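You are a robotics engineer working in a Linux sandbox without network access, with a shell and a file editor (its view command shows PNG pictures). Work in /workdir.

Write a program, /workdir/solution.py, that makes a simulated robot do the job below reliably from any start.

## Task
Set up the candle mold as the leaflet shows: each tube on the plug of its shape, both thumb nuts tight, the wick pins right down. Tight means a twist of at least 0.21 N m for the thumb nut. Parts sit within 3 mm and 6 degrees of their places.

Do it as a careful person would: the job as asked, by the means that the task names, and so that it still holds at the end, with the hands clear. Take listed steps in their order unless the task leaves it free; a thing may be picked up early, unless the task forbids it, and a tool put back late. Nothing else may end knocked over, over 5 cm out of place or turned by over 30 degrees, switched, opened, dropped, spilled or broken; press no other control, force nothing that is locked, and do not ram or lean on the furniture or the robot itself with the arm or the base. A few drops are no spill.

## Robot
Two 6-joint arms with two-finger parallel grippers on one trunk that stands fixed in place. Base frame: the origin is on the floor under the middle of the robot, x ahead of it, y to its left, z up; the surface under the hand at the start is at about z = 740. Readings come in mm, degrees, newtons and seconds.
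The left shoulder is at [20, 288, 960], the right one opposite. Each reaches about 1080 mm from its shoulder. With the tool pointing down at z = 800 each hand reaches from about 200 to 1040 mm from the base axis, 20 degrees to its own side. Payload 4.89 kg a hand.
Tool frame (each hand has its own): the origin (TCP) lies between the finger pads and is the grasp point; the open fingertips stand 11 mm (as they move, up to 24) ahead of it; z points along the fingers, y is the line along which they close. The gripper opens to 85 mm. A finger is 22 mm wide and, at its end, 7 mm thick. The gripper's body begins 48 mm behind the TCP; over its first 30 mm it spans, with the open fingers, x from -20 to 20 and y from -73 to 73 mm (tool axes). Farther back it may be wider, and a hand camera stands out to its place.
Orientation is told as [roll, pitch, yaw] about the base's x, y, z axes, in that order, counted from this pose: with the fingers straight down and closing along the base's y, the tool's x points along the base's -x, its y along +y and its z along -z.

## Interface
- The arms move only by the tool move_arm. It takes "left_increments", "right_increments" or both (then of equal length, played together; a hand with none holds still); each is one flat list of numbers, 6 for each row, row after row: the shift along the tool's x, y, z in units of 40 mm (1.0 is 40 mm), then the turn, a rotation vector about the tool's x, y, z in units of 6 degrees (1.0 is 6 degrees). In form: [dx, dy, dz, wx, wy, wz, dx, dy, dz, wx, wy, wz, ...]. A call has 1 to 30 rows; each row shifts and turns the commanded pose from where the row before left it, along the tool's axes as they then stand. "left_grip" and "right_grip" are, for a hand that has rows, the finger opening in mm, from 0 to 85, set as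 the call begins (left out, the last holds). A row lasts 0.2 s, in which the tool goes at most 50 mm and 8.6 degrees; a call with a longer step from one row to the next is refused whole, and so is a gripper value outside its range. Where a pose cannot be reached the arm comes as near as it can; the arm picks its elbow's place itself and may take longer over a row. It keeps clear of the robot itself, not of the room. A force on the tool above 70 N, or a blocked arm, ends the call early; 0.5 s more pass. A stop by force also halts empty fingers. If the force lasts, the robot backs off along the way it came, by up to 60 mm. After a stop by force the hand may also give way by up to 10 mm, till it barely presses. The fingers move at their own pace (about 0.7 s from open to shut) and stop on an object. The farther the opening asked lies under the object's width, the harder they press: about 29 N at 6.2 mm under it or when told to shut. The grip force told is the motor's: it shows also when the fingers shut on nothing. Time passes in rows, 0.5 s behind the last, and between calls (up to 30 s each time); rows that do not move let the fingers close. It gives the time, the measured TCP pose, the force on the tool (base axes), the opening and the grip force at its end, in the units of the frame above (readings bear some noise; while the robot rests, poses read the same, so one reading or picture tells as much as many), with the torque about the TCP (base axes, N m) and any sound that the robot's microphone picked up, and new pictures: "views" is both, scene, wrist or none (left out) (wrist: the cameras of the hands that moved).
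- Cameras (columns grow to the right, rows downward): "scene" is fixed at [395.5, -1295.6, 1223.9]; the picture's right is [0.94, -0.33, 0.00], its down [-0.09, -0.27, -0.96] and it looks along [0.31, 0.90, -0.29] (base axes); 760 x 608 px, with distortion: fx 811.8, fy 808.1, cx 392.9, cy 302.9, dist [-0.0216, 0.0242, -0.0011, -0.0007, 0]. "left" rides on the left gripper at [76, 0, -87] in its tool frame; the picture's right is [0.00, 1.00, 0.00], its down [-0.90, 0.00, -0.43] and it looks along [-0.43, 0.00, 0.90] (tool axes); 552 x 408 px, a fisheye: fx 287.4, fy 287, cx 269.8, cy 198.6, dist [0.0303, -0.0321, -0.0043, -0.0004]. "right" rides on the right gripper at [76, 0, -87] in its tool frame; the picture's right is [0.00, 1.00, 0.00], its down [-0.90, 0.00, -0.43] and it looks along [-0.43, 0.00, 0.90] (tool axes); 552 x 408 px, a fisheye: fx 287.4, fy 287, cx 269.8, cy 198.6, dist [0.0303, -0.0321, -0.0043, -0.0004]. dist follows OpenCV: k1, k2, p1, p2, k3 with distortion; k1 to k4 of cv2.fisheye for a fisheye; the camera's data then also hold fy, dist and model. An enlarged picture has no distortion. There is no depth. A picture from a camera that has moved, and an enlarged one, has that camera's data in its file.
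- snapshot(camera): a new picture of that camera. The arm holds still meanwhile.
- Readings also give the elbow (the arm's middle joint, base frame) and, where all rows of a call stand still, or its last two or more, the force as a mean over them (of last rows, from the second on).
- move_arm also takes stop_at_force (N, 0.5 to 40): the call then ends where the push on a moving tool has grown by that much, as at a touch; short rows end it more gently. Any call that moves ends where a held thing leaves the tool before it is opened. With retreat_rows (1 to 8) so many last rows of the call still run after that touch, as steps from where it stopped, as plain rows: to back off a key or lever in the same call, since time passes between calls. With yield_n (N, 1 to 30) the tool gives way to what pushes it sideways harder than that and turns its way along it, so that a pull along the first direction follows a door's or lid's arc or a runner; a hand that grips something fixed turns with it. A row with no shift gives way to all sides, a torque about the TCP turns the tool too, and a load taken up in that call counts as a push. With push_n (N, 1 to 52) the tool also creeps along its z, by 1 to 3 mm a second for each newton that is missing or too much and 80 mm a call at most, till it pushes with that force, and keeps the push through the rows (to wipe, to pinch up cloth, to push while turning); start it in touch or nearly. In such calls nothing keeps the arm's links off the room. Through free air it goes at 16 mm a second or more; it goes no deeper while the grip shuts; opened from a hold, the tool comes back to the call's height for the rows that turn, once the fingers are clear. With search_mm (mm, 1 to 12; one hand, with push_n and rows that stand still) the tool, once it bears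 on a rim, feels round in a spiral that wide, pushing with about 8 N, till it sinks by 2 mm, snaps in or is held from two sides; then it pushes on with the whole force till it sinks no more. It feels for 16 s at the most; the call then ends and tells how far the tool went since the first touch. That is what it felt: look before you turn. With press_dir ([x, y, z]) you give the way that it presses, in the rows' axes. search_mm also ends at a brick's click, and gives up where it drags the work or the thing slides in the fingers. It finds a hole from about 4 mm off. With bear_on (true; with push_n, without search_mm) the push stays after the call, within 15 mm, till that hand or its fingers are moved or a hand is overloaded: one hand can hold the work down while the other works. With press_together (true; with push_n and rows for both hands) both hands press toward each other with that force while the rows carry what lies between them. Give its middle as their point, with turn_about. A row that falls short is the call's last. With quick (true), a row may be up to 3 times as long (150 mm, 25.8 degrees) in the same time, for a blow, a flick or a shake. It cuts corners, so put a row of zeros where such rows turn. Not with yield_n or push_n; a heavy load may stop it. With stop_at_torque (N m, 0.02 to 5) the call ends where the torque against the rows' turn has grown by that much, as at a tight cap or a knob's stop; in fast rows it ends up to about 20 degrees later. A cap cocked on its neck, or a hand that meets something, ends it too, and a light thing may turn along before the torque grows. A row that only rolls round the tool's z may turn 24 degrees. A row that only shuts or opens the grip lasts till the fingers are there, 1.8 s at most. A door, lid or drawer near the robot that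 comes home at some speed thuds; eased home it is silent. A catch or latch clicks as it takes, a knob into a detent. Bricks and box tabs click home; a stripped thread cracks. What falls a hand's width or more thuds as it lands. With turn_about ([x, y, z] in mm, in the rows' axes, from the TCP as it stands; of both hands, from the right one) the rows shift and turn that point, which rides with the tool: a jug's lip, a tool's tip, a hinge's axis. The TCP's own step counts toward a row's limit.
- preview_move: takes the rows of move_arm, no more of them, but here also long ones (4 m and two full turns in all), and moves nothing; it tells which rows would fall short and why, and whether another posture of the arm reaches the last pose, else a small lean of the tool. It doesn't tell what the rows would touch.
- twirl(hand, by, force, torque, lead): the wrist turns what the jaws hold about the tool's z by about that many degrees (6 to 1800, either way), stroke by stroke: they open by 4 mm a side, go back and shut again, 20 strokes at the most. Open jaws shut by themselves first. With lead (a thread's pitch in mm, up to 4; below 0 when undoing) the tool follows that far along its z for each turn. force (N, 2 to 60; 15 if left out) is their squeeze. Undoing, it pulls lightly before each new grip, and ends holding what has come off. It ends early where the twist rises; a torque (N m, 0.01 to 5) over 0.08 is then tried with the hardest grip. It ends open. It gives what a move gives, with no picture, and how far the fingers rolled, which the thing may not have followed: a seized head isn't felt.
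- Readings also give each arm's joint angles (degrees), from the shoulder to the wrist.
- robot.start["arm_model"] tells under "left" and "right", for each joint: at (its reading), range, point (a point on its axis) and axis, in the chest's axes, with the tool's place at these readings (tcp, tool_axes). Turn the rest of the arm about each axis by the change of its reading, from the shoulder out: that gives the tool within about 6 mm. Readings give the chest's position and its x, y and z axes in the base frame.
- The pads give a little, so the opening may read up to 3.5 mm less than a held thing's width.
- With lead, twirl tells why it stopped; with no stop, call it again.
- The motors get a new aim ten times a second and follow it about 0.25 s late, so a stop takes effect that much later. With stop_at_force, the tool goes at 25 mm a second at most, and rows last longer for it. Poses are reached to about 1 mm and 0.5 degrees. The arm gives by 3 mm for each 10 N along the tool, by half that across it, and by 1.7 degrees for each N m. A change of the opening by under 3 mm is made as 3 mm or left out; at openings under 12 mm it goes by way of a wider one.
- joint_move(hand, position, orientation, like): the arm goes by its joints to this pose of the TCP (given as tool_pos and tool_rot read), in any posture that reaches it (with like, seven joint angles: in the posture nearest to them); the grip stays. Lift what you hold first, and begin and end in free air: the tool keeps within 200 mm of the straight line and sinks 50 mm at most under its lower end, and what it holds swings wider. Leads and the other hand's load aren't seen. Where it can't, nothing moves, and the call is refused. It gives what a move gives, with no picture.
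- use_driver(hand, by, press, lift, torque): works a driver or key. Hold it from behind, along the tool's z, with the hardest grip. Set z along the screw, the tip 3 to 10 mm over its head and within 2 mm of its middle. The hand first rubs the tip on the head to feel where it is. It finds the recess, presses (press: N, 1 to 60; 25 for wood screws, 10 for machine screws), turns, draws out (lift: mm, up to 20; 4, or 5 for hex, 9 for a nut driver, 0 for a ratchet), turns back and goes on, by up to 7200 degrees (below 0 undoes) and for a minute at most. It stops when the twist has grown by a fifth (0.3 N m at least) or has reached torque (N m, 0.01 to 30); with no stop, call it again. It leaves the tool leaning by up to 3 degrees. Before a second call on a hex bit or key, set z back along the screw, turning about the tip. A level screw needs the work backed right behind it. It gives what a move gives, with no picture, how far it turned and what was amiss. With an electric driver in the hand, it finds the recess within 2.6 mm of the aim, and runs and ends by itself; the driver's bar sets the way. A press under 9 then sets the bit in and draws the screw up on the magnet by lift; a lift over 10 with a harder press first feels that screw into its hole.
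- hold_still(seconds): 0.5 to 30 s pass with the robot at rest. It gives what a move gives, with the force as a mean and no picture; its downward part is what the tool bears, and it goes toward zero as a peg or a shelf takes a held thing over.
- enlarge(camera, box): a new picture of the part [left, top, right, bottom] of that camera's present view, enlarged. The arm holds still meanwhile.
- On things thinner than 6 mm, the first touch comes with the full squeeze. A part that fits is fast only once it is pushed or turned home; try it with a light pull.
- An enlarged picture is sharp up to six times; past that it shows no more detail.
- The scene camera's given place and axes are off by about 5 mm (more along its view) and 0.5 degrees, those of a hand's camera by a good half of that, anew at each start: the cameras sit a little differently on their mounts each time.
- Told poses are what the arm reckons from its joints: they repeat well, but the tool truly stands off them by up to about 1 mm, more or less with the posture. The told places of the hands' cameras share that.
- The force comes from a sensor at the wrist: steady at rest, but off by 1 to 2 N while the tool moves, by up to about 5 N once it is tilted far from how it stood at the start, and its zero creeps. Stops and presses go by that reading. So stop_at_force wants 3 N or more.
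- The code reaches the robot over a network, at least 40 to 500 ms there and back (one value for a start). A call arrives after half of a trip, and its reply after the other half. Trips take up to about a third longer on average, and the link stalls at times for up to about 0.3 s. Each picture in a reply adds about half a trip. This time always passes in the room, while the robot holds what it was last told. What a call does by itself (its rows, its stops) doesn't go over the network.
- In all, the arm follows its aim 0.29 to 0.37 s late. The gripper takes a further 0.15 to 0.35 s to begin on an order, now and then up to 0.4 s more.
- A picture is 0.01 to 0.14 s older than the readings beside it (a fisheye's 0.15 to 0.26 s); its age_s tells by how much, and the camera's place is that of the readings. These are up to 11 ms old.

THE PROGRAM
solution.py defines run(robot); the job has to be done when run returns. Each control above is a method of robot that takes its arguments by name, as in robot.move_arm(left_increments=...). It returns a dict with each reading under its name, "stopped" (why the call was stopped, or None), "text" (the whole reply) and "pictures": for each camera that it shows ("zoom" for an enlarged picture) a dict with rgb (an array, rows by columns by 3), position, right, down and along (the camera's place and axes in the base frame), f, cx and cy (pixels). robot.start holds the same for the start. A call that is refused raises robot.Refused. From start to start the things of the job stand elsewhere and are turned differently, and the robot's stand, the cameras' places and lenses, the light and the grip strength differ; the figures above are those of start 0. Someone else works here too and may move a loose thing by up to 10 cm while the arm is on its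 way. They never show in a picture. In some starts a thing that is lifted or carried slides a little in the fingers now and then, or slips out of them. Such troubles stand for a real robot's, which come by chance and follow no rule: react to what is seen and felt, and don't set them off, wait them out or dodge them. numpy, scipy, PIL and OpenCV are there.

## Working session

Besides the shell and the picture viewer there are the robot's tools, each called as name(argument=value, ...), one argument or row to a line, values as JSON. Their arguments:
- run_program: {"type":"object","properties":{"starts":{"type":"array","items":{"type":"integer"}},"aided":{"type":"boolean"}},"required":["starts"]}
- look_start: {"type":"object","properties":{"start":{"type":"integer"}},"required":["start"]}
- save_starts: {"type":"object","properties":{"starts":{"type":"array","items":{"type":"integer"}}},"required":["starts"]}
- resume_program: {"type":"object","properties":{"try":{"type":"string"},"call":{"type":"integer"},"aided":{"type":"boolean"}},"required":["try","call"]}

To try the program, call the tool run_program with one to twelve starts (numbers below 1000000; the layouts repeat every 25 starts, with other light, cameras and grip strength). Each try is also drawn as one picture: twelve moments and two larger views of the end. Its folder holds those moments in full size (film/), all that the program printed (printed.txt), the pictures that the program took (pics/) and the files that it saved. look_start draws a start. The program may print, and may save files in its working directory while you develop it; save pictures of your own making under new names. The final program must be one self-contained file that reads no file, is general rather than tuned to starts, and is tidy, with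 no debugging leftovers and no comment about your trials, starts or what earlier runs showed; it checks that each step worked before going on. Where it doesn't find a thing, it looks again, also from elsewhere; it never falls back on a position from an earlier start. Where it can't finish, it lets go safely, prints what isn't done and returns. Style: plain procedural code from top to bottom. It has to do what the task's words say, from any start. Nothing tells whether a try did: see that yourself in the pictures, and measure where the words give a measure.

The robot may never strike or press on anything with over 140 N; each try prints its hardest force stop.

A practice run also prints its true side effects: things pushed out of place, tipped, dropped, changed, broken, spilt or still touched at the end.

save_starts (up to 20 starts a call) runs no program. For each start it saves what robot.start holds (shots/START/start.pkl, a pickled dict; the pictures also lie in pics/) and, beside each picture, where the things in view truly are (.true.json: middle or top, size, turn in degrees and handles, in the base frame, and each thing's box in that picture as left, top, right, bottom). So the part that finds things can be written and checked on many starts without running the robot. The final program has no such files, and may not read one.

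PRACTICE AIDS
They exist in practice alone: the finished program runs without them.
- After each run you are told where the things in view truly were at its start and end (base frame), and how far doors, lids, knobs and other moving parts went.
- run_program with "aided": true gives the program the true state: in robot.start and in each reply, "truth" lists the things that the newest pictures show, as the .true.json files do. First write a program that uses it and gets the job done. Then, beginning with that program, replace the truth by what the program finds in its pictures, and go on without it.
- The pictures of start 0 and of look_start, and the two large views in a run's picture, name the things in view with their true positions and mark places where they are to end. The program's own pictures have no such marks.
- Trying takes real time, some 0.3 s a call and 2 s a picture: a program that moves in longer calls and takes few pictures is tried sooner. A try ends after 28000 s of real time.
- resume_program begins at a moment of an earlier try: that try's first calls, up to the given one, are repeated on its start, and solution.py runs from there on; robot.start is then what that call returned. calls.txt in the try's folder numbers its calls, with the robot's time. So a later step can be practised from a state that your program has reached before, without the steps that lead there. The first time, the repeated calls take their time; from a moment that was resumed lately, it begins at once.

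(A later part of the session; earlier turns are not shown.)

run_program(
  starts=[50,51,52,53,54,55],
)

```text
start 50: the program ran to its end; ended at 2420 s after 885 calls; force stops 0; side effects: mould hex was dropped, not set down; mould seal was dropped, not set down; mould nut0 was dropped, not set down; picture: runs/030_start50/film.png
truly, at the start (base frame, mm): mold base middle [763.0, -26.0, 805.0], turned -79.0 degrees; mold seal middle [802.0, -381.0, 762.0], turned -4.0 degrees; round mold tube middle [939.0, 239.0, 777.0], turned -18.0 degrees; hexagonal mold tube middle [778.0, 198.0, 777.0], turned -79.0 degrees; square mold tube middle [944.0, 67.0, 777.0], turned 3.0 degrees; clamp bar middle [826.0, -479.0, 760.0], turned 174.0 degrees; wick pin middle [903.0, -157.0, 802.0], turned -67.0 degrees; wick pin middle [921.0, -206.0, 802.0], turned -67.0 degrees; wick pin middle [942.0, -250.0, 802.0], turned -67.0 degrees; thumb nut middle [705.0, -246.0, 748.0], turned -55.0 degrees; thumb nut middle [802.0, -221.0, 748.0], turned -92.0 degrees; parts rest middle [800.0, -413.0, 747.0], turned -4.0 degrees; pin block middle [923.0, -205.0, 758.0], turned -67.0 degrees
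truly, at the end (base frame, mm): mold base middle [763.0, -26.0, 805.0], turned -79.0 degrees; mold seal middle [764.0, -26.0, 764.0], turned 101.0 degrees; round mold tube middle [777.0, -95.0, 801.0], turned -53.0 degrees; hexagonal mold tube middle [764.0, -27.0, 801.0], turned -19.0 degrees; square mold tube middle [750.0, 43.0, 801.0], turned -79.0 degrees; clamp bar middle [764.0, -27.0, 845.0], turned -79.0 degrees; wick pin middle [750.0, 42.0, 814.0], turned -71.0 degrees; wick pin middle [763.0, -27.0, 814.0], turned -24.0 degrees; wick pin middle [821.0, -7.0, 745.0], turned -168.0 degrees; thumb nut middle [786.0, -149.0, 859.0], turned -35.0 degrees; thumb nut middle [740.0, 96.0, 859.0], turned 19.0 degrees
t136 the held thing left the tool; the comman | t272 the seal did not go down | t382 DROP hex near | lay hex | t550 the square is not where it was seen | t746 DROP nut way0.5 | t881 DROP nut way0.1 | lay nut | lay nut | t1060 the held thing left the tool; the comman | lay nut | lay nut | lay nut | lay nut | t1315 the nut cannot be brought to its place | t1705 DROP pin way0.6 | t1840 DROP pin way0.6 | lay pin | t2078 the force on the tool changed by as much | t2106 the force on the tool changed by as much | t2138 the force on the tool changed by as much | t2166 the force on the tool changed by as much | t2193 the force on the tool changed by as much | t2226 the force on the tool changed by as much | t2255 the force on the tool changed by as much | t2283 the force on the tool changed by as much | t2311 the force on the tool changed by as much | t2343 the force on the tool changed by as much | t2375 the force on the tool changed by as much | t2407 the force on the tool changed by as much | Stopped: stopped in row 12 (right hand): the force on the tool changed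 by as much as was asked; the commanded pose now lies on the row's line, as far along as the tool got. Not done: putting in a wick pin.

start 51: the program ran to its end; ended at 826 s after 271 calls; force stops 0; side effects: none; picture: runs/030_start51/film.png
truly, at the start (base frame, mm): mold base middle [732.0, -108.0, 805.0], turned 97.0 degrees; mold seal middle [845.0, -439.0, 762.0], turned 0.0 degrees; round mold tube middle [863.0, 182.0, 777.0], turned 73.0 degrees; hexagonal mold tube middle [937.0, -40.0, 777.0], turned -82.0 degrees; square mold tube middle [919.0, 92.0, 777.0], turned 29.0 degrees; clamp bar middle [833.0, -610.0, 754.0], turned -138.0 degrees; wick pin middle [881.0, -178.0, 802.0], turned -89.0 degrees; wick pin middle [880.0, -230.0, 802.0], turned -89.0 degrees; wick pin middle [883.0, -278.0, 802.0], turned -89.0 degrees; thumb nut middle [650.0, -361.0, 748.0], turned -99.0 degrees; thumb nut middle [778.0, -368.0, 748.0], turned -79.0 degrees
truly, at the end (base frame, mm): mold base middle [732.0, -108.0, 805.0], turned 97.0 degrees; mold seal middle [731.0, -109.0, 764.0], turned 97.0 degrees; round mold tube middle [741.0, -179.0, 802.0], turned 36.0 degrees; hexagonal mold tube middle [972.0, 43.0, 765.0], turned -4.0 degrees; square mold tube middle [916.0, 98.0, 777.0], turned 37.0 degrees; clamp bar middle [833.0, -611.0, 754.0], turned -138.0 degrees; wick pin middle [881.0, -178.0, 802.0], turned -89.0 degrees; wick pin middle [880.0, -230.0, 802.0], turned -89.0 degrees; wick pin middle [883.0, -278.0, 802.0], turned -89.0 degrees; thumb nut middle [650.0, -361.0, 748.0], turned -99.0 degrees; thumb nut middle [778.0, -368.0, 748.0], turned -79.0 degrees
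t223 DROP hex near | t262 a hex is not to be seen | t316 the hex is out of reach | t369 the hex is out of reach | t422 the hex is out of reach | t474 a hex is not to be seen | t528 the hex is out of reach | t580 the hex is out of reach | t644 the hex is out of reach | t696 a hex is not to be seen | t750 the hex is out of reach | t802 the hex is out of reach | Stopped: the hex is out of reach. Not done: putting on the hexagonal tube, putting on the square tube, putting on the clamp bar, putting on the thumb nut, putting on the thumb nut, tightening the thumb nuts, putting in a wick pin, putting in a wick pin, putting in a wick pin.

start 52: the program ran to its end; ended at 1502 s after 613 calls; force stops 0; side effects: none; picture: runs/030_start52/film.png
truly, at the start (base frame, mm): mold base middle [674.0, -65.0, 805.0], turned -22.0 degrees; mold seal middle [927.0, -423.0, 762.0], turned 170.0 degrees; round mold tube middle [740.0, 192.0, 777.0], turned -56.0 degrees; hexagonal mold tube middle [839.0, 91.0, 777.0], turned 128.0 degrees; square mold tube middle [929.0, 88.0, 777.0], turned -104.0 degrees; clamp bar middle [858.0, -564.0, 746.0], turned -8.0 degrees; wick pin middle [893.0, -78.0, 802.0], turned -76.0 degrees; wick pin middle [903.0, -128.0, 802.0], turned -76.0 degrees; wick pin middle [916.0, -175.0, 802.0], turned -76.0 degrees; thumb nut middle [703.0, -306.0, 748.0], turned -91.0 degrees; thumb nut middle [729.0, -249.0, 748.0], turned -123.0 degrees; parts rest middle [839.0, -420.0, 747.0], turned 0.0 degrees
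truly, at the end (base frame, mm): mold base middle [674.0, -66.0, 805.0], turned -21.0 degrees; mold seal middle [675.0, -67.0, 764.0], turned 159.0 degrees; round mold tube middle [740.0, -92.0, 801.0], turned -63.0 degrees; hexagonal mold tube middle [675.0, -66.0, 801.0], turned 98.0 degrees; square mold tube middle [609.0, -40.0, 801.0], turned 68.0 degrees; clamp bar middle [675.0, -66.0, 845.0], turned -22.0 degrees; wick pin middle [675.0, -66.0, 814.0], turned -68.0 degrees; wick pin middle [609.0, -41.0, 814.0], turned -69.0 degrees; wick pin middle [739.0, -92.0, 814.0], turned 114.0 degrees; thumb nut middle [558.0, -20.0, 859.0], turned -58.0 degrees; thumb nut middle [791.0, -111.0, 859.0], turned -19.0 degrees
t260 the square is not where it was seen | t346 DROP square near | t434 the fingers did not close on the square | lay square | t655 DROP nut near | lay nut | t810 the nut does not sit in its place | lay nut | lay nut | t1352 DROP pin way0.4 | The mold is set up.

start 53: the program ran to its end; ended at 810 s after 320 calls; force stops 0; side effects: none; picture: runs/030_start53/film.png
truly, at the start (base frame, mm): mold base middle [679.0, -136.0, 805.0], turned 158.0 degrees; mold seal middle [843.0, -413.0, 762.0], turned -2.0 degrees; round mold tube middle [881.0, 120.0, 777.0], turned -159.0 degrees; hexagonal mold tube middle [696.0, 53.0, 777.0], turned -146.0 degrees; square mold tube middle [927.0, -50.0, 777.0], turned 136.0 degrees; clamp bar middle [869.0, -620.0, 746.0], turned 180.0 degrees; wick pin middle [923.0, -191.0, 802.0], turned -101.0 degrees; wick pin middle [911.0, -241.0, 802.0], turned -101.0 degrees; wick pin middle [903.0, -290.0, 802.0], turned -101.0 degrees; thumb nut middle [628.0, -280.0, 748.0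], turned -107.0 degrees; thumb nut middle [744.0, -306.0, 748.0], turned -62.0 degrees; parts rest middle [842.0, -445.0, 747.0], turned -2.0 degrees
truly, at the end (base frame, mm): mold base middle [680.0, -137.0, 805.0], turned 158.0 degrees; mold seal middle [680.0, -136.0, 764.0], turned -22.0 degrees; round mold tube middle [614.0, -111.0, 802.0], turned -179.0 degrees; hexagonal mold tube middle [680.0, -137.0, 802.0], turned -22.0 degrees; square mold tube middle [954.0, 13.0, 765.0], turned 164.0 degrees; clamp bar middle [869.0, -620.0, 746.0], turned 180.0 degrees; wick pin middle [923.0, -191.0, 802.0], turned -101.0 degrees; wick pin middle [911.0, -241.0, 802.0], turned -101.0 degrees; wick pin middle [903.0, -290.0, 802.0], turned -101.0 degrees; thumb nut middle [628.0, -280.0, 748.0], turned -107.0 degrees; thumb nut middle [744.0, -306.0, 748.0], turned -62.0 degrees
t180 DROP round way0.3 | t310 DROP hex near | lay hex | t494 DROP square near | t586 the fingers did not close on the square | t608 the fingers did not close on the square | t628 the fingers did not close on the square | t650 the fingers did not close on the square | t671 the fingers did not close on the square | t692 the fingers did not close on the square | t713 the fingers did not close on the square | t734 the fingers did not close on the square | t755 the fingers did not close on the square | t776 the fingers did not close on the square | t797 the fingers did not close on the square | Stopped: the fingers did not close on the square. Not done: putting on the square tube, putting on the clamp bar, putting on the thumb nut, putting on the thumb nut, tightening the thumb nuts, putting in a wick pin, putting in a wick pin, putting in a wick pin.

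start 54: the program ran to its end; ended at 614 s after 247 calls; force stops 0; side effects: none; picture: runs/030_start54/film.png
truly, at the start (base frame, mm): mold base middle [743.0, -44.0, 805.0], turned -178.0 degrees; mold seal middle [805.0, -359.0, 759.0], turned -13.0 degrees; round mold tube middle [882.0, 203.0, 777.0], turned -90.0 degrees; hexagonal mold tube middle [756.0, 241.0, 777.0], turned -9.0 degrees; square mold tube middle [796.0, 125.0, 777.0], turned -156.0 degrees; clamp bar middle [799.0, -455.0, 760.0], turned -175.0 degrees; wick pin middle [910.0, -161.0, 802.0], turned -87.0 degrees; wick pin middle [910.0, -212.0, 802.0], turned -88.0 degrees; wick pin middle [914.0, -260.0, 802.0], turned -88.0 degrees; thumb nut middle [811.0, -317.0, 748.0], turned -100.0 degrees; thumb nut middle [721.0, -148.0, 748.0], turned -92.0 degrees; pin block middle [912.0, -212.0, 758.0], turned -88.0 degrees; parts rest middle [884.0, -451.0, 747.0], turned -10.0 degrees
truly, at the end (base frame, mm): mold base middle [743.0, -44.0, 805.0], turned -178.0 degrees; mold seal middle [743.0, -43.0, 764.0], turned 2.0 degrees; round mold tube middle [892.0, 43.0, 765.0], turned 44.0 degrees; hexagonal mold tube middle [756.0, 241.0, 777.0], turned -9.0 degrees; square mold tube middle [800.0, 133.0, 777.0], turned -158.0 degrees; clamp bar middle [799.0, -456.0, 760.0], turned -175.0 degrees; wick pin middle [913.0, -165.0, 802.0], turned -80.0 degrees; wick pin middle [924.0, -215.0, 802.0], turned -82.0 degrees; wick pin middle [931.0, -265.0, 802.0], turned -82.0 degrees; thumb nut middle [811.0, -317.0, 748.0], turned -100.0 degrees; thumb nut middle [721.0, -148.0, 748.0], turned -92.0 degrees
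t122 DROP seal way0.5 | t262 the round is not where it was seen | t344 DROP round near | t422 the fingers did not close on the round | t442 the fingers did not close on the round | t461 the fingers did not close on the round | t481 the fingers did not close on the round | t501 the fingers did not close on the round | t521 the fingers did not close on the round | t541 the fingers did not close on the round | t561 the fingers did not close on the round | t581 the fingers did not close on the round | t601 the fingers did not close on the round | Stopped: the fingers did not close on the round. Not done: putting on the round tube, putting on the hexagonal tube, putting on the square tube, putting on the clamp bar, putting on the thumb nut, putting on the thumb nut, tightening the thumb nuts, putting in a wick pin, putting in a wick pin, putting in a wick pin.

start 55: the program ran to its end; ended at 1740 s after 762 calls; force stops 0; side effects: none; picture: runs/030_start55/film.png
truly, at the start (base frame, mm): mold base middle [654.0, -173.0, 805.0], turned -177.0 degrees; mold seal middle [820.0, -462.0, 762.0], turned -4.0 degrees; round mold tube middle [767.0, 177.0, 777.0], turned 130.0 degrees; hexagonal mold tube middle [720.0, 22.0, 777.0], turned -93.0 degrees; square mold tube middle [822.0, -52.0, 777.0], turned -114.0 degrees; clamp bar middle [815.0, -539.0, 760.0], turned -4.0 degrees; wick pin middle [891.0, -136.0, 802.0], turned -79.0 degrees; wick pin middle [898.0, -187.0, 802.0], turned -79.0 degrees; wick pin middle [909.0, -234.0, 802.0], turned -79.0 degrees; thumb nut middle [684.0, -390.0, 748.0], turned -175.0 degrees; thumb nut middle [716.0, -332.0, 748.0], turned -80.0 degrees
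truly, at the end (base frame, mm): mold base middle [654.0, -173.0, 805.0], turned -177.0 degrees; mold seal middle [654.0, -173.0, 764.0], turned 3.0 degrees; round mold tube middle [584.0, -176.0, 801.0], turned -123.0 degrees; hexagonal mold tube middle [653.0, -173.0, 801.0], turned -117.0 degrees; square mold tube middle [723.0, -170.0, 801.0], turned -87.0 degrees; clamp bar middle [654.0, -173.0, 845.0], turned 3.0 degrees; wick pin middle [584.0, -176.0, 814.0], turned -97.0 degrees; wick pin middle [653.0, -173.0, 814.0], turned -75.0 degrees; wick pin middle [723.0, -170.0, 814.0], turned 124.0 degrees; thumb nut middle [529.0, -179.0, 859.0], turned -108.0 degrees; thumb nut middle [779.0, -167.0, 859.0], turned -172.0 degrees
t122 DROP seal near | t195 the held thing left the tool; the comman | t332 DROP round near | lay round | t695 DROP nut near | lay nut | lay nut | lay nut | lay nut | t923 the nut cannot be brought to its place | lay nut | t1010 the nut does not sit in its place | lay nut | lay nut | t1394 DROP pin way0.5 | t1504 the pin does not sit in its place | t1622 DROP pin near | The mold is set up.
```

```bash
cd /workdir && wc -l src/*.py && cat src/10_head.py src/20_geom.py src/30_parts.py
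```

```text
   17 src/10_head.py
   99 src/20_geom.py
  154 src/30_parts.py
  278 src/40_vision.py
  185 src/50_arm.py
  262 src/60_look.py
  203 src/70_plan.py
  309 src/80_job.py
 1507 total
"""Set up the pillar candle mold: seal, three tubes, clamp bar, two thumb nuts, three wick pins.

Every part is found in the hand cameras' pictures, measured again once it is in the fingers, and
put in place with guarded moves.  Lengths are in mm, angles in degrees, poses are 4 x 4 matrices.
A part's frame has its origin in the middle of its underside and z along its axis.
"""
from functools import cache
from types import SimpleNamespace

import cv2
import numpy as np
from numpy.linalg import inv, norm
from scipy.spatial.transform import Rotation

TABLE = 740.0
HANDS = ("right", "left")


# ---------------------------------------------------------------- geometry

def frame(shift=(0, 0, 0), turn=(0, 0, 0)):
    """The pose with this position and this rotation vector."""
    pose = np.eye(4)
    pose[:3, :3] = cv2.Rodrigues(np.radians(np.asarray(turn, float)))[0]
    pose[:3, 3] = shift
    return pose


def turn_of(pose):
    return Rotation.from_matrix(pose[:3, :3]).as_rotvec(degrees=True)


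def apply(pose, points):
    return np.asarray(points, float) @ pose[:3, :3].T + pose[:3, 3]


def unit(vectors):
    return vectors / (norm(vectors, axis=-1, keepdims=True) + 1e-12)


def standing(x, y, z, yaw=0.0):
    return frame((x, y, z), (0, 0, yaw))


def pointing_down(x, y, z, yaw=0.0):
    return standing(x, y, z, yaw) @ frame(turn=(0, 180, 0))


def raised(pose, height):
    return frame((0, 0, height)) @ pose


def yaw_of(pose):
    return np.degrees(np.arctan2(pose[1, 0], pose[0, 0]))


def level(pose):
    """The nearest pose that stands flat on the table."""
    return standing(*pose[:2, 3], TABLE, yaw_of(pose))


def lean_of(pose):
    """The angle between a frame's z axis and the vertical line."""
    return np.degrees(np.arccos(min(1.0, abs(pose[2, 2]))))


def fallen(pose):
    return pose[2, 2] < 0.8


def wrap(angle):
    return (angle + 180) % 360 - 180


def box(pose, low, high):
    """A solid block: its middle's pose and its half sizes."""
    low, high = np.asarray(low, float), np.asarray(high, float)
    return pose @ frame((low + high) / 2), (high - low) / 2


def distance_to(block, points):
    """Signed distance of points from a block."""
    beyond = np.abs(apply(inv(block[0]), points)) - block[1]
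    return norm(np.maximum(beyond, 0), axis=-1) + np.minimum(beyond.max(axis=-1), 0)


def bottom_of(blocks):
    return min(pose[2, 3] - abs(pose[2, :3]) @ half for pose, half in blocks)


def hidden_by(blocks, eye, points):
    hidden = np.zeros(len(points), bool)
    for pose, half in blocks:
        local = inv(pose)
        start = apply(local, eye)
        ray = apply(local, points) - start + 1e-9
        a, b = (-half - start) / ray, (half - start) / ray
        enter, leave = np.minimum(a, b).max(axis=1), np.maximum(a, b).min(axis=1)
        hidden |= (enter < leave) & (enter < 1) & (leave > 0)
    return hidden


def fingertip(gap):
    """How far the fingertips stand ahead of the TCP."""
    return float(np.interp(gap, (0, 15, 29, 50, 58, 70, 85), (24, 24.2, 23.7, 21.2, 19.5, 16.3, 11)))


def gripper_blocks(tool, gap):
    """The parts of the gripper that can stand in the hand camera's view."""
    half, tip = gap / 2, fingertip(gap)
    blocks = [box(tool, (-22, -70, -120), (22, 70, -44))]
    for side in (tool, tool @ frame(turn=(0, 0, 180))):
        blocks.append(box(side, (-12.5, half - 1, -60), (12.5, half + 15, tip + 1.5)))
        blocks.append(box(side, (-22, half - 12, -90), (22, half + 38, tip - 35)))
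    return blocks


# ---------------------------------------------------------------- the parts

STUD_X, STUD_TOP, BASE_TOP = 125.0, 131.0, 16.0
SEAL_PLATE, SEAL_TOP = 8.0, 16.0
TUBE_HEIGHT, BAR_HEIGHT, REST_HEIGHT = 75.0, 12.0, 14.0
NUT_HEIGHT, NUT_COLLAR = 16.0, 4.0
PIN_LENGTH, PIN_HEAD = 112.0, 19.0
PLUG_X = {"round": -70.0, "hex": 0.0, "square": 70.0}
SIDES = {"round": 0, "hex": 6, "square": 4}
TUBES = tuple(PLUG_X)
NAMES = {"seal": "seal", "round": "round tube", "hex": "hexagonal tube", "square": "square tube",
         "bar": "clamp bar", "nut": "thumb nut", "pin": "wick pin"}

# Colour steps from the inside of an edge to its outside; only their sign is used.
ANY, LIGHT, DARK = (0, 0, 0), (1, 1, 1), (-1, -1, -1)
RED, BLUE, GREY, BRASS = (1, -1.25, 0), (-1, 0, 1.3), (-0.5, 0.3, 1), (0.65, 0, -1)
UP = np.array([0.0, 0.0, 1.0])


def rim(sides, apothem, x, z, count):
    """Points round a level circle or polygon, with their directions along and outward."""
    if sides:
        angle = np.repeat(np.arange(sides), count // sides) * 2 * np.pi / sides + np.pi / 2
        along = np.tile(np.linspace(-0.85, 0.85, count // sides), sides) * np.tan(np.pi / sides)
    else:
        angle, along = np.arange(count) * 2 * np.pi / count, np.zeros(count)
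    outward = np.stack([np.cos(angle), np.sin(angle), 0 * angle], axis=1)
    tangent = np.cross(UP, outward)
    return apothem * (outward + along[:, None] * tangent) + (x, 0, z), tangent, outward


def facing(edge, eye, toward=True):
    """The stretch of a rim whose wall faces the eye, or faces away from it."""
    keep = (np.sum((eye - edge[0]) * edge[2], axis=1) > 0) == toward
    return tuple(column[keep] for column in edge)


def flanks(sides, apothem, x, low, high, eye, count):
    """The two upright lines that bound a rod or a prism as the eye sees it."""
    offset = eye[:2] - (x, 0)
    bearing, distance = np.arctan2(offset[1], offset[0]), norm(offset)
    radius = apothem / np.cos(np.pi / sides) if sides else apothem
    if distance < radius * 1.2:
        return np.zeros((3, 0, 3))
    angle = bearing + np.array([-1, 1]) * np.arccos(radius / distance)
    if sides:
        corners = (np.arange(sides) + 0.5) * 2 * np.pi / sides + np.pi / 2
        spread = np.sin(corners - bearing) / (distance - radius * np.cos(corners - bearing))
        angle = corners[[spread.argmin(), spread.argmax()]]
    angle = np.repeat(angle, count)
    outward = np.stack([np.cos(angle), np.sin(angle), 0 * angle], axis=1)
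    height = np.tile(np.linspace(low, high, count), 2)
    return radius * outward + (x, 0, 0) + height[:, None] * UP, np.tile(UP, (2 * count, 1)), outward


def cylinder(sides, apothem, low, high, eye, count):
    """The silhouette of a rod or a prism, and the whole rim of an end that faces the eye."""
    bottom, top = (rim(sides, apothem, 0, z, count) for z in (low, high))
    return [bottom if eye[2] < low else facing(bottom, eye), top if eye[2] > high else facing(top, eye),
            flanks(sides, apothem, 0, 0.9 * low + 0.1 * high, 0.1 * low + 0.9 * high, eye, count // 4)]


def line(start, end, outward, count=16):
    points = np.linspace(start, end, count)
    return points, np.tile(unit(points[-1] - points[0]), (count, 1)), np.tile(outward, (count, 1))


def pin_point(eye):
    """The silhouette of a pin's conical point."""
    opening = np.degrees(np.arccos(np.clip(0.25 * eye[2] / (norm(eye[:2]) + 1e-9), -1, 1)))
    bearing = np.degrees(np.arctan2(eye[1], eye[0]))
    sides = [standing(0, 0, 0, bearing + angle) for angle in (-opening, opening)]
    return [line(*apply(side, [(0.6, 0, 0.4), (1.9, 0, 5.6)]), side[:3, 0] - UP / 4, 8) for side in sides]


def plate(length, width, corner, low, high, eye):
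    """The silhouette of a flat oblong plate."""
    edges = []
    for outward, away, half in (((1, 0, 0), length, width), ((-1, 0, 0), length, width),
                                ((0, 1, 0), width, length), ((0, -1, 0), width, length)):
        outward, away, half = np.array(outward, float), away / 2, half / 2 - corner - 1
        tangent = np.cross(UP, outward)
        along = np.linspace(-half, half, int(10 + half / 3))[:, None]
        points = outward * away + along * tangent + UP * (low if eye @ outward > away else high)
        edges.append((points, tangent + 0 * along, outward + 0 * along))
    return tuple(np.vstack(column) for column in zip(*edges))


def outline(kind, eye):
    """A part's visible edges in its own frame: points, tangents, outward directions, colour steps."""
    clear_top = eye[2] - 0.25 * norm(eye[:2])
    neck = PIN_LENGTH - PIN_HEAD
    if kind == "base":
        edges = [(plate(299.4, 99.4, 3, 1, BASE_TOP - 0.8, eye), BLUE)]
        for x in (-STUD_X, STUD_X):
            edges.append((rim(0, 3.0, x, STUD_TOP, 20), ANY))
            edges.append((flanks(0, 4.0, x, STUD_TOP - 20, STUD_TOP - 3, eye, 10), ANY))
    elif kind == "seal":
        edges = [(plate(280, 58, 6, 0, SEAL_PLATE, eye), RED)]
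        edges += [(rim(0, 4.6, x, SEAL_PLATE, 16), ANY) for x in (-STUD_X, STUD_X)]
        for tube, x in PLUG_X.items():
            edges.append((rim(SIDES[tube], 19.0, x, SEAL_TOP, 48), LIGHT))
            edges.append((rim(SIDES[tube], 12.0, x, SEAL_TOP, 36), DARK))
    elif kind in ("bar", "bar over mold"):
        edges = [(plate(280, 24, 3, 0, BAR_HEIGHT, eye), DARK if kind == "bar" else ANY)]
        edges += [(rim(0, 4.6, x, BAR_HEIGHT, 20), ANY) for x in (-STUD_X, STUD_X)]
        edges += [(rim(0, 2.7, x, BAR_HEIGHT, 16), ANY) for x in PLUG_X.values()]
    elif kind == "nut" and clear_top > NUT_HEIGHT:
        edges = [(rim(0, 14.0, 0, NUT_HEIGHT, 48), ANY), (rim(0, 4.3, 0, NUT_HEIGHT, 24), ANY),
                 (facing(rim(0, 14.25, 0, NUT_COLLAR, 48), eye), BRASS)]
    elif kind == "nut":
        edges = [(edge, ANY) for edge in cylinder(0, 14.1, NUT_COLLAR, NUT_HEIGHT, eye, 36)]
        edges += [(facing(rim(0, 9.0, 0, 0, 32), eye), ANY)] * bool(eye[2] < NUT_HEIGHT)
        edges += [(rim(0, 5.25, 0, 0, 24), ANY)] * bool(eye[2] < -norm(eye[:2]) / 4)
    elif kind in ("pin", "whole pin") and clear_top > PIN_LENGTH:
        edges = [(facing(rim(0, 7.6, 0, PIN_LENGTH - 3, 32), eye, False), GREY),
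                 (rim(0, 6.1, 0, PIN_LENGTH, 24), ANY),
                 (facing(rim(0, 7.6, 0, neck + 1, 32), eye), ANY),
                 (flanks(0, 7.6, 0, neck + 2, PIN_LENGTH - 4, eye, 8), ANY),
                 (flanks(0, 2.0, 0, 34 if kind == "pin" else 8, neck - 25, eye, 12), ANY)]
        if kind == "whole pin":
            edges += [(edge, ANY) for edge in pin_point(eye)]
    elif kind in ("pin", "whole pin"):
        edges = [(edge, ANY) for edge in (*cylinder(0, 6.1, neck, PIN_LENGTH, eye, 20)[:2], *pin_point(eye),
                                          flanks(0, 7.5, 0, neck + 2, PIN_LENGTH - 4, eye, 8),
                                          flanks(0, 2.0, 0, 8, neck - 10, eye, 16))]
    elif clear_top > TUBE_HEIGHT:
        sides = SIDES[kind]
        edges = [(rim(sides, 25.0, 0, TUBE_HEIGHT, 72), ANY),
                 (rim(sides, 22.5, 0, TUBE_HEIGHT, 72), np.negative(GREY)),
                 (flanks(sides, 25.0, 0, 3, TUBE_HEIGHT - 6, eye, 10), ANY),
                 (facing(rim(sides, 25.0, 0, 0, 36), eye), ANY)]
    else:
        edges = [(edge, ANY) for edge in cylinder(SIDES[kind], 25.0, 0, TUBE_HEIGHT, eye, 60)]
    columns = [np.vstack([edge[i] for edge, _ in edges]) for i in range(3)]
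    return (*columns, np.vstack([np.tile(step, (len(edge[0]), 1)) for edge, step in edges]))


def solids(kind, pose):
    """Blocks that enclose a part."""
    if kind == "base":
        return [box(pose, (-150, -50, 0), (150, 50, BASE_TOP))] + [
            box(pose, (x - 4, -4, 0), (x + 4, 4, STUD_TOP)) for x in (-STUD_X, STUD_X)]
    if kind == "seal":
        return [box(pose, (-140, -29, 0), (140, 29, SEAL_PLATE)),
                box(pose, (-92, -22, 0), (92, 22, SEAL_TOP))]
    if kind == "pin":
        return [box(pose, (-2, -2, 0), (2, 2, PIN_LENGTH)),
                box(pose, (-7.5, -7.5, PIN_LENGTH - PIN_HEAD), (7.5, 7.5, PIN_LENGTH))]
    x, y, z = {"bar": (140, 12, BAR_HEIGHT), "nut": (14, 14, NUT_HEIGHT),
               "hex": (28, 25, TUBE_HEIGHT)}.get(kind, (25, 25, TUBE_HEIGHT))
    return [box(pose, (-x, -y, 0), (x, y, z))]
```

```bash
cd /workdir && cat src/40_vision.py
```

```text
# ---------------------------------------------------------------- pictures

PLACES = 16


def make_view(picture, tool, gap, mount):
    """A picture with all that is needed to project into it.  mount corrects the camera's told place."""
    told = np.eye(4)
    left, _, right = np.linalg.svd(np.array([picture[axis] for axis in ("right", "down", "along")]).T)
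    told[:3, :3], told[:3, 3] = left @ right, picture["position"]
    return SimpleNamespace(
        image=cv2.GaussianBlur(np.asarray(picture["rgb"], np.float32), (0, 0), 0.6),
        camera=tool @ mount @ inv(tool) @ told, tool=tool, screens=gripper_blocks(tool, gap),
        focal=np.array([picture["f"], picture.get("fy", picture["f"])]),
        centre=np.array([picture["cx"], picture["cy"]]) - 0.5,
        fisheye=picture["dist"] if picture.get("model") == "fisheye" else None)


def remounted(view, mount):
    """The same view with a further correction of the camera's place on the hand."""
    view = SimpleNamespace(**vars(view))
    view.camera = view.tool @ mount @ inv(view.tool) @ view.camera
    return view


def project(view, points):
    """Pixels of points; those far off the camera's axis land outside the picture."""
    local = apply(inv(view.camera), points)
    radius = np.hypot(local[..., 0], local[..., 1]) + 1e-9
    angle = np.arctan2(radius, local[..., 2])
    if view.fisheye is None:
        spread = np.tan(np.minimum(angle, 1.5))
    else:
        spread = angle * (1 + sum(k * angle ** (2 * i + 2) for i, k in enumerate(view.fisheye)))
    spread = np.where(angle < 0.95, spread, 10.0)
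    return view.centre + view.focal * local[..., :2] * (spread / radius)[..., None]


def in_sight(view, points, margin=2, screens=()):
    pixels = project(view, points)
    inside = np.all((pixels > margin) & (pixels < np.array(view.image.shape[1::-1]) - 1 - margin), axis=1)
    inside[inside] = ~hidden_by([*view.screens, *screens], view.camera[:3, 3], points[inside])
    return inside


def sample(image, pixels):
    pixels = pixels.astype(np.float32)
    return cv2.remap(image, pixels[..., 0], pixels[..., 1], cv2.INTER_LINEAR, borderMode=cv2.BORDER_REPLICATE)


def find_edges(view, kind, pose, reach, screens):
    """Search across each visible edge point of a part for steps of colour in the picture.

    Row by row the result tells how clear a step there is at each of evenly spaced places, and
    exactly how far off it lies, in mm across the line of sight.
    """
    eye = view.camera[:3, 3]
    points, tangent, outward, colour = outline(kind, apply(inv(pose), eye))
    points, tangent, outward = apply(pose, points), tangent @ pose[:3, :3].T, outward @ pose[:3, :3].T
    seen = in_sight(view, points, 4, screens)
    if not seen.any():
        return None
    points, tangent, outward, colour = (column[seen] for column in (points, tangent, outward, colour))
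    grain = norm(points - eye, axis=1) / view.focal[0]
    pitch = np.maximum(grain / 2, reach / PLACES)
    across = unit(np.cross(points - eye, tangent))
    across *= np.sign(np.sum(across * outward, axis=1))[:, None]
    origin = project(view, points)
    sideways = project(view, points + across * pitch[:, None]) - origin
    lengthways = unit(project(view, points + tangent * grain[:, None]) - origin)
    line = origin[:, None] + np.arange(-PLACES - 3, PLACES + 4)[:, None] * sideways[:, None]
    strips = np.array([sample(view.image, line + shift * lengthways[:, None]) for shift in (-2, -1, 0, 1, 2)])
    profile = strips.mean(axis=0)
    change = profile[:, :-4] - profile[:, 4:]
    strength = norm(change, axis=2)
    before, middle, after = strength[:, :-2], strength[:, 1:-1], strength[:, 2:]
    peak = (middle >= before) & (middle > after) & (np.einsum("ijk,ik->ij", change[:, 1:-1], colour) >= 0)
    slant = norm(strips[0] - strips[-1], axis=2)[:, 3:-3]
    clarity = peak * np.sqrt(np.clip((middle - 3 - 0.7 * slant) / 20, 0, 1))
    vertex = 0.5 * (before - after) / np.minimum(before - 2 * middle + after, -1e-6)
    offset = (np.arange(-PLACES, PLACES + 1) + np.clip(vertex, -0.5, 0.5)) * pitch[:, None]
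    return SimpleNamespace(points=points, across=across, grain=grain, pitch=pitch, offset=offset,
                           clarity=clarity * (0.6 + 0.4 * np.minimum(middle / 80, 1)))


def motion_terms(edges, about):
    """How the edge points move across the line of sight as the part shifts along and turns about a frame's axes."""
    turning = np.radians(np.cross(edges.points - about[:3, 3], edges.across))
    return np.hstack([edges.across @ about[:3, :3], turning @ about[:3, :3]])


def best_jump(terms, clarity, pitch, spread):
    """Of many small moves of a part, the one that puts most of its edge points on steps of colour."""
    merit = cv2.GaussianBlur(cv2.dilate(clarity, np.ones((1, 3))), (7, 1), 1.5)
    merit = np.pad(merit, ((0, 0), (1, 1)))
    random, best = np.random.default_rng(0), np.zeros(len(spread))
    for scale in (1.0, 0.4, 0.15):
        jumps = np.vstack([best, best + random.uniform(-1, 1, (1200, len(spread))) * spread * scale])
        places = np.clip(np.rint(jumps @ terms.T / pitch).astype(int) + PLACES + 1, 0, 2 * PLACES + 2)
        best = jumps[merit[np.arange(len(terms)), places].sum(axis=1).argmax()]
    return best


def fit(kind, guess, views, slack, reach, about=None, screens=(), mount_slack=None):
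    """Fit a part's outline to the pictures.

    slack tells how far the guess may be off along and about the axes of the frame `about`, and reach
    how far from the guess an edge is looked for.  With mount_slack the camera's place on the hand is
    fitted too.  The result holds the pose, the share of the visible outline that was matched, the
    number of matched points and the mount's correction.
    """
    about = guess if about is None else about
    slack = np.concatenate([slack, np.full(6, 1e-6) if mount_slack is None else mount_slack])
    change, pose, mount, matched = np.zeros(12), guess, np.eye(4), np.zeros(1)
    for stage in range(5):
        terms, found = [], []
        for view in views:
            edges = find_edges(remounted(view, mount), kind, pose, reach * 0.5 ** stage, screens)
            if edges is not None:
                found.append(edges)
                terms.append(np.hstack([motion_terms(edges, about), -motion_terms(edges, view.tool)]))
        if not found:
            break
        terms = np.vstack(terms)
        offsets, grain, pitch, clarities = (np.concatenate([vars(edges)[key] for edges in found])
                                            for key in ("offset", "grain", "pitch", "clarity"))
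        noise = 0.1 + 0.5 * grain
        step = best_jump(terms, clarities, pitch, slack * 0.4 ** stage) if stage < 2 else np.zeros(12)
        for width in np.geomspace(6 if stage < 3 else 3, 1.5, 8):
            width = np.maximum(width * pitch, noise)[:, None]
            weights = clarities / (1 + ((offsets - (terms @ step)[:, None]) / width) ** 2) ** 2
            pick = np.arange(len(terms)), weights.argmax(axis=1)
            weighted = terms.T * 0.2 * weights[pick] / noise ** 2
            step = np.linalg.solve(weighted @ terms + np.diag(slack ** -2),
                                   weighted @ offsets[pick] - change / slack ** 2)
        change += step
        pose = about @ frame(change[:3], change[3:6]) @ inv(about) @ guess
        mount = frame(change[6:9], change[9:])
        matched = np.minimum(clarities[pick] / 0.6, 1) * np.exp(-((offsets[pick] - terms @ step) / (1.5 * noise)) ** 2)
    return SimpleNamespace(pose=pose, share=matched.mean(), support=matched.sum(), mount=mount)


# ---------------------------------------------------------------- finding parts on the table

CELL = 2.0
WORK_AREA = np.array([[470.0, -800.0], [1100.0, 460.0]])


def ramp(values, start, end):
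    return np.clip((values - start) / (end - start), 0, 1)


def likeness(view, kind):
    """How much each pixel looks like a part, by its colour against the table's."""
    red, green, blue = np.log(view.image + 5).transpose(2, 0, 1)
    red, blue = red - green, blue - green
    wood = (red > 0.04) & (red < 0.3) & (blue < -0.15) & (blue > -0.45) & (green > 4.5)
    if not wood.any():
        return np.zeros_like(red)
    red, green, blue = (channel - np.median(channel[wood]) for channel in (red, green, blue))
    if kind == "base":
        return np.maximum(ramp(blue - red, 0.35, 0.5), 0.6 * np.maximum(ramp(red, 0.25, 0.45), ramp(-green, 0.5, 0.9)))
    if kind == "seal":
        return ramp(red, 0.25, 0.45)
    if kind == "bar":
        return ramp(-green, 0.2, 0.6) * ramp(blue - red, 0.05, 0.2) * ramp(red, -0.25, -0.18)
    if kind == "nut":
        glare = ramp(green, 0.12, 0.25) * ramp(-red, 0.03, 0.1) * ramp(blue, 0.1, 0)
        return np.maximum(ramp(-blue, 0.15, 0.45), glare)
    if kind == "bright metal":
        return ramp(blue - red, 0.08, 0.22) * ramp(green, -0.35, -0.1)
    if kind == "bare table":
        relief = cv2.morphologyEx(cv2.GaussianBlur(green, (0, 0), 1), cv2.MORPH_GRADIENT, np.ones((7, 7)))
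        return ramp(relief, 0.25, 0.15) * ramp(abs(blue - red), 0.3, 0.2) * ramp(green, -0.7, -0.5)
    return ramp(-green, 0.1, 0.9) * ramp(abs(blue - red), 0.5, 0.3)


def plan_view(views, kind, height):
    """The views' likeness to something, merged on a level plane at a height over the table."""
    grid = np.stack(np.meshgrid(*(np.arange(*span, CELL) for span in WORK_AREA.T), [TABLE + height]), -1)[:, :, 0]
    total, weights = 0.0, 1e-3
    for view in views:
        steepness = unit(view.camera[:3, 3] - grid)[..., 2] ** 4
        weight = steepness * in_sight(view, grid.reshape(-1, 3)).reshape(steepness.shape)
        total = total + weight * sample(likeness(view, kind), project(view, grid))
        weights = weights + weight
    return (total / weights).astype(np.float32)


def footprint(length, width, yaw):
    """A filter that answers to an oblong (or, with no length, round) patch with a free border."""
    reach = np.ceil((np.hypot(length, width) / 2 + 10) / CELL)
    x, y = np.meshgrid(*[np.arange(-reach, reach + 1) * CELL] * 2)
    cos, sin = np.cos(np.radians(yaw)), np.sin(np.radians(yaw))
    beyond = np.hypot(x, y) - width / 2
    if length:
        beyond = np.maximum(abs(x * cos + y * sin) - length / 2, abs(y * cos - x * sin) - width / 2)
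    inner, border = beyond < 0, (beyond > 3) & (beyond < 10)
    return (inner / inner.sum() - border / border.sum()).astype(np.float32)


def peaks(score, least, apart, count):
    """The cells of a plan with the highest scores, some way apart: column, row and place on the table."""
    score, found = score.copy(), []
    while len(found) < count and score.max() > least:
        row, column = np.unravel_index(score.argmax(), score.shape)
        found.append((column, row, WORK_AREA[0] + CELL * np.array([column, row])))
        cv2.circle(score, (int(column), int(row)), int(apart / CELL), 0, -1)
    return found


def leaflet_in(plan):
    """The cells that the leaflet covers, and those behind it: it is as bright as the metal parts, but much wider."""
    bright = cv2.morphologyEx((plan > 0.5).astype(np.uint8), cv2.MORPH_CLOSE, np.ones((41, 1)))
    wide = cv2.morphologyEx(bright, cv2.MORPH_OPEN, np.ones((101, 13)))
    wide[:, :plan.shape[1] // 2] = 0
    return np.maximum.accumulate(cv2.dilate(wide, np.ones((41, 7))), axis=1) > 0


def patches(views, kind, length, width, height, count=6):
    """Poses on the table under the patches of this look, size and height that stand out most."""
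    plan = plan_view(views, kind, height)
    yaws = np.arange(0, 180, 3) if length else [0]
    scores = np.array([cv2.filter2D(plan, -1, footprint(length, width, yaw), borderType=cv2.BORDER_CONSTANT)
                       for yaw in yaws])
    best = scores.max(axis=0)
    if kind == "bright metal" or kind in TUBES:
        best[leaflet_in(plan_view(views, "bright metal", height) if kind in TUBES else plan)] = 0
    return [standing(*place, TABLE, yaws[scores[:, row, column].argmax()])
            for column, row, place in peaks(best, 0.12, width * 0.6 + 12, count)]


def lying(spot, height, along, yaw=0.0, pitch=0.0):
    """The pose of a part on its side, with the point that far along its axis at a height over a spot."""
    return spot @ standing(0, 0, height, yaw) @ frame(turn=(0, 90 + pitch, 0)) @ standing(0, 0, -along, 90)


def nut_stances(spot):
    """A nut on a spot: upright, upside down, and on its edge."""
    return [spot, spot @ frame((0, 0, NUT_HEIGHT), (180, 0, 0))] + [lying(spot, 14, 10, yaw) for yaw in range(0, 360, 30)]


def upright_guesses(views, kind):
    """For each patch that may be a part as it was laid out, the poses that it may have there."""
    if kind == "base":
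        return [[spot] for spot in patches(views, kind, 300, 100, 12, 3)]
    if kind == "seal":
        return [[spot @ standing(0, 0, 9, end) @ frame(turn=(roll, 0, 0)) for end in (0, 180) for roll in (0, -20, 20)]
                for spot in patches(views, kind, 280, 58, 15, 2)]
    if kind == "bar":
        return [[raised(spot, height) for height in (0, 7, REST_HEIGHT)] for spot in patches(views, kind, 280, 26, 18, 2)]
    if kind == "nut":
        return [[spot] for spot in patches(views, kind, 0, 28, 12)]
    if kind == "pin":
        return [[raised(spot, 6)] for spot in patches(views, "bright metal", 0, 15, 110)]
    yaws = {"round": (0,), "hex": (0, 20, 40), "square": (0, 22, 45, 67)}[kind]
    return [[spot @ standing(0, 0, 0, yaw) for yaw in yaws] for spot in patches(views, kind, 0, 46, 75)]


def fallen_guesses(views, kind):
    """The same for a part that has been dropped; a pin's point may have come to rest on something."""
    if kind == "nut":
        return [nut_stances(raised(spot, floor)) for floor in (0, BASE_TOP) for spot in patches(views, kind, 0, 26, floor + 14, 3)]
    if kind == "pin":
        return [[lying(spot, floor + 7.5, PIN_LENGTH - PIN_HEAD / 2, yaw, pitch) for yaw in range(0, 360, 12) for pitch in (0, 18)]
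                for floor in (0, BASE_TOP) for spot in patches(views, "bright metal", 0, 17, floor + 11, 4)]
    if kind in TUBES:
        return [[lying(spot, 25, TUBE_HEIGHT / 2, yaw) for yaw in (0, -15, 15)]
                for spot in patches(views, "bright metal", 75, 36, 47, 4)]
    return []


def free_spots(views):
    """Poses on the table that have bare table all round them, each with its free radius."""
    bare = np.pad(plan_view(views, "bare table", 5) > 0.6, 1).astype(np.uint8)
    room = cv2.distanceTransform(bare, cv2.DIST_L2, 5)[1:-1, 1:-1] * CELL
    return [(standing(*place, TABLE), room[row, column]) for column, row, place in peaks(room, 45, 60, 40)]
```

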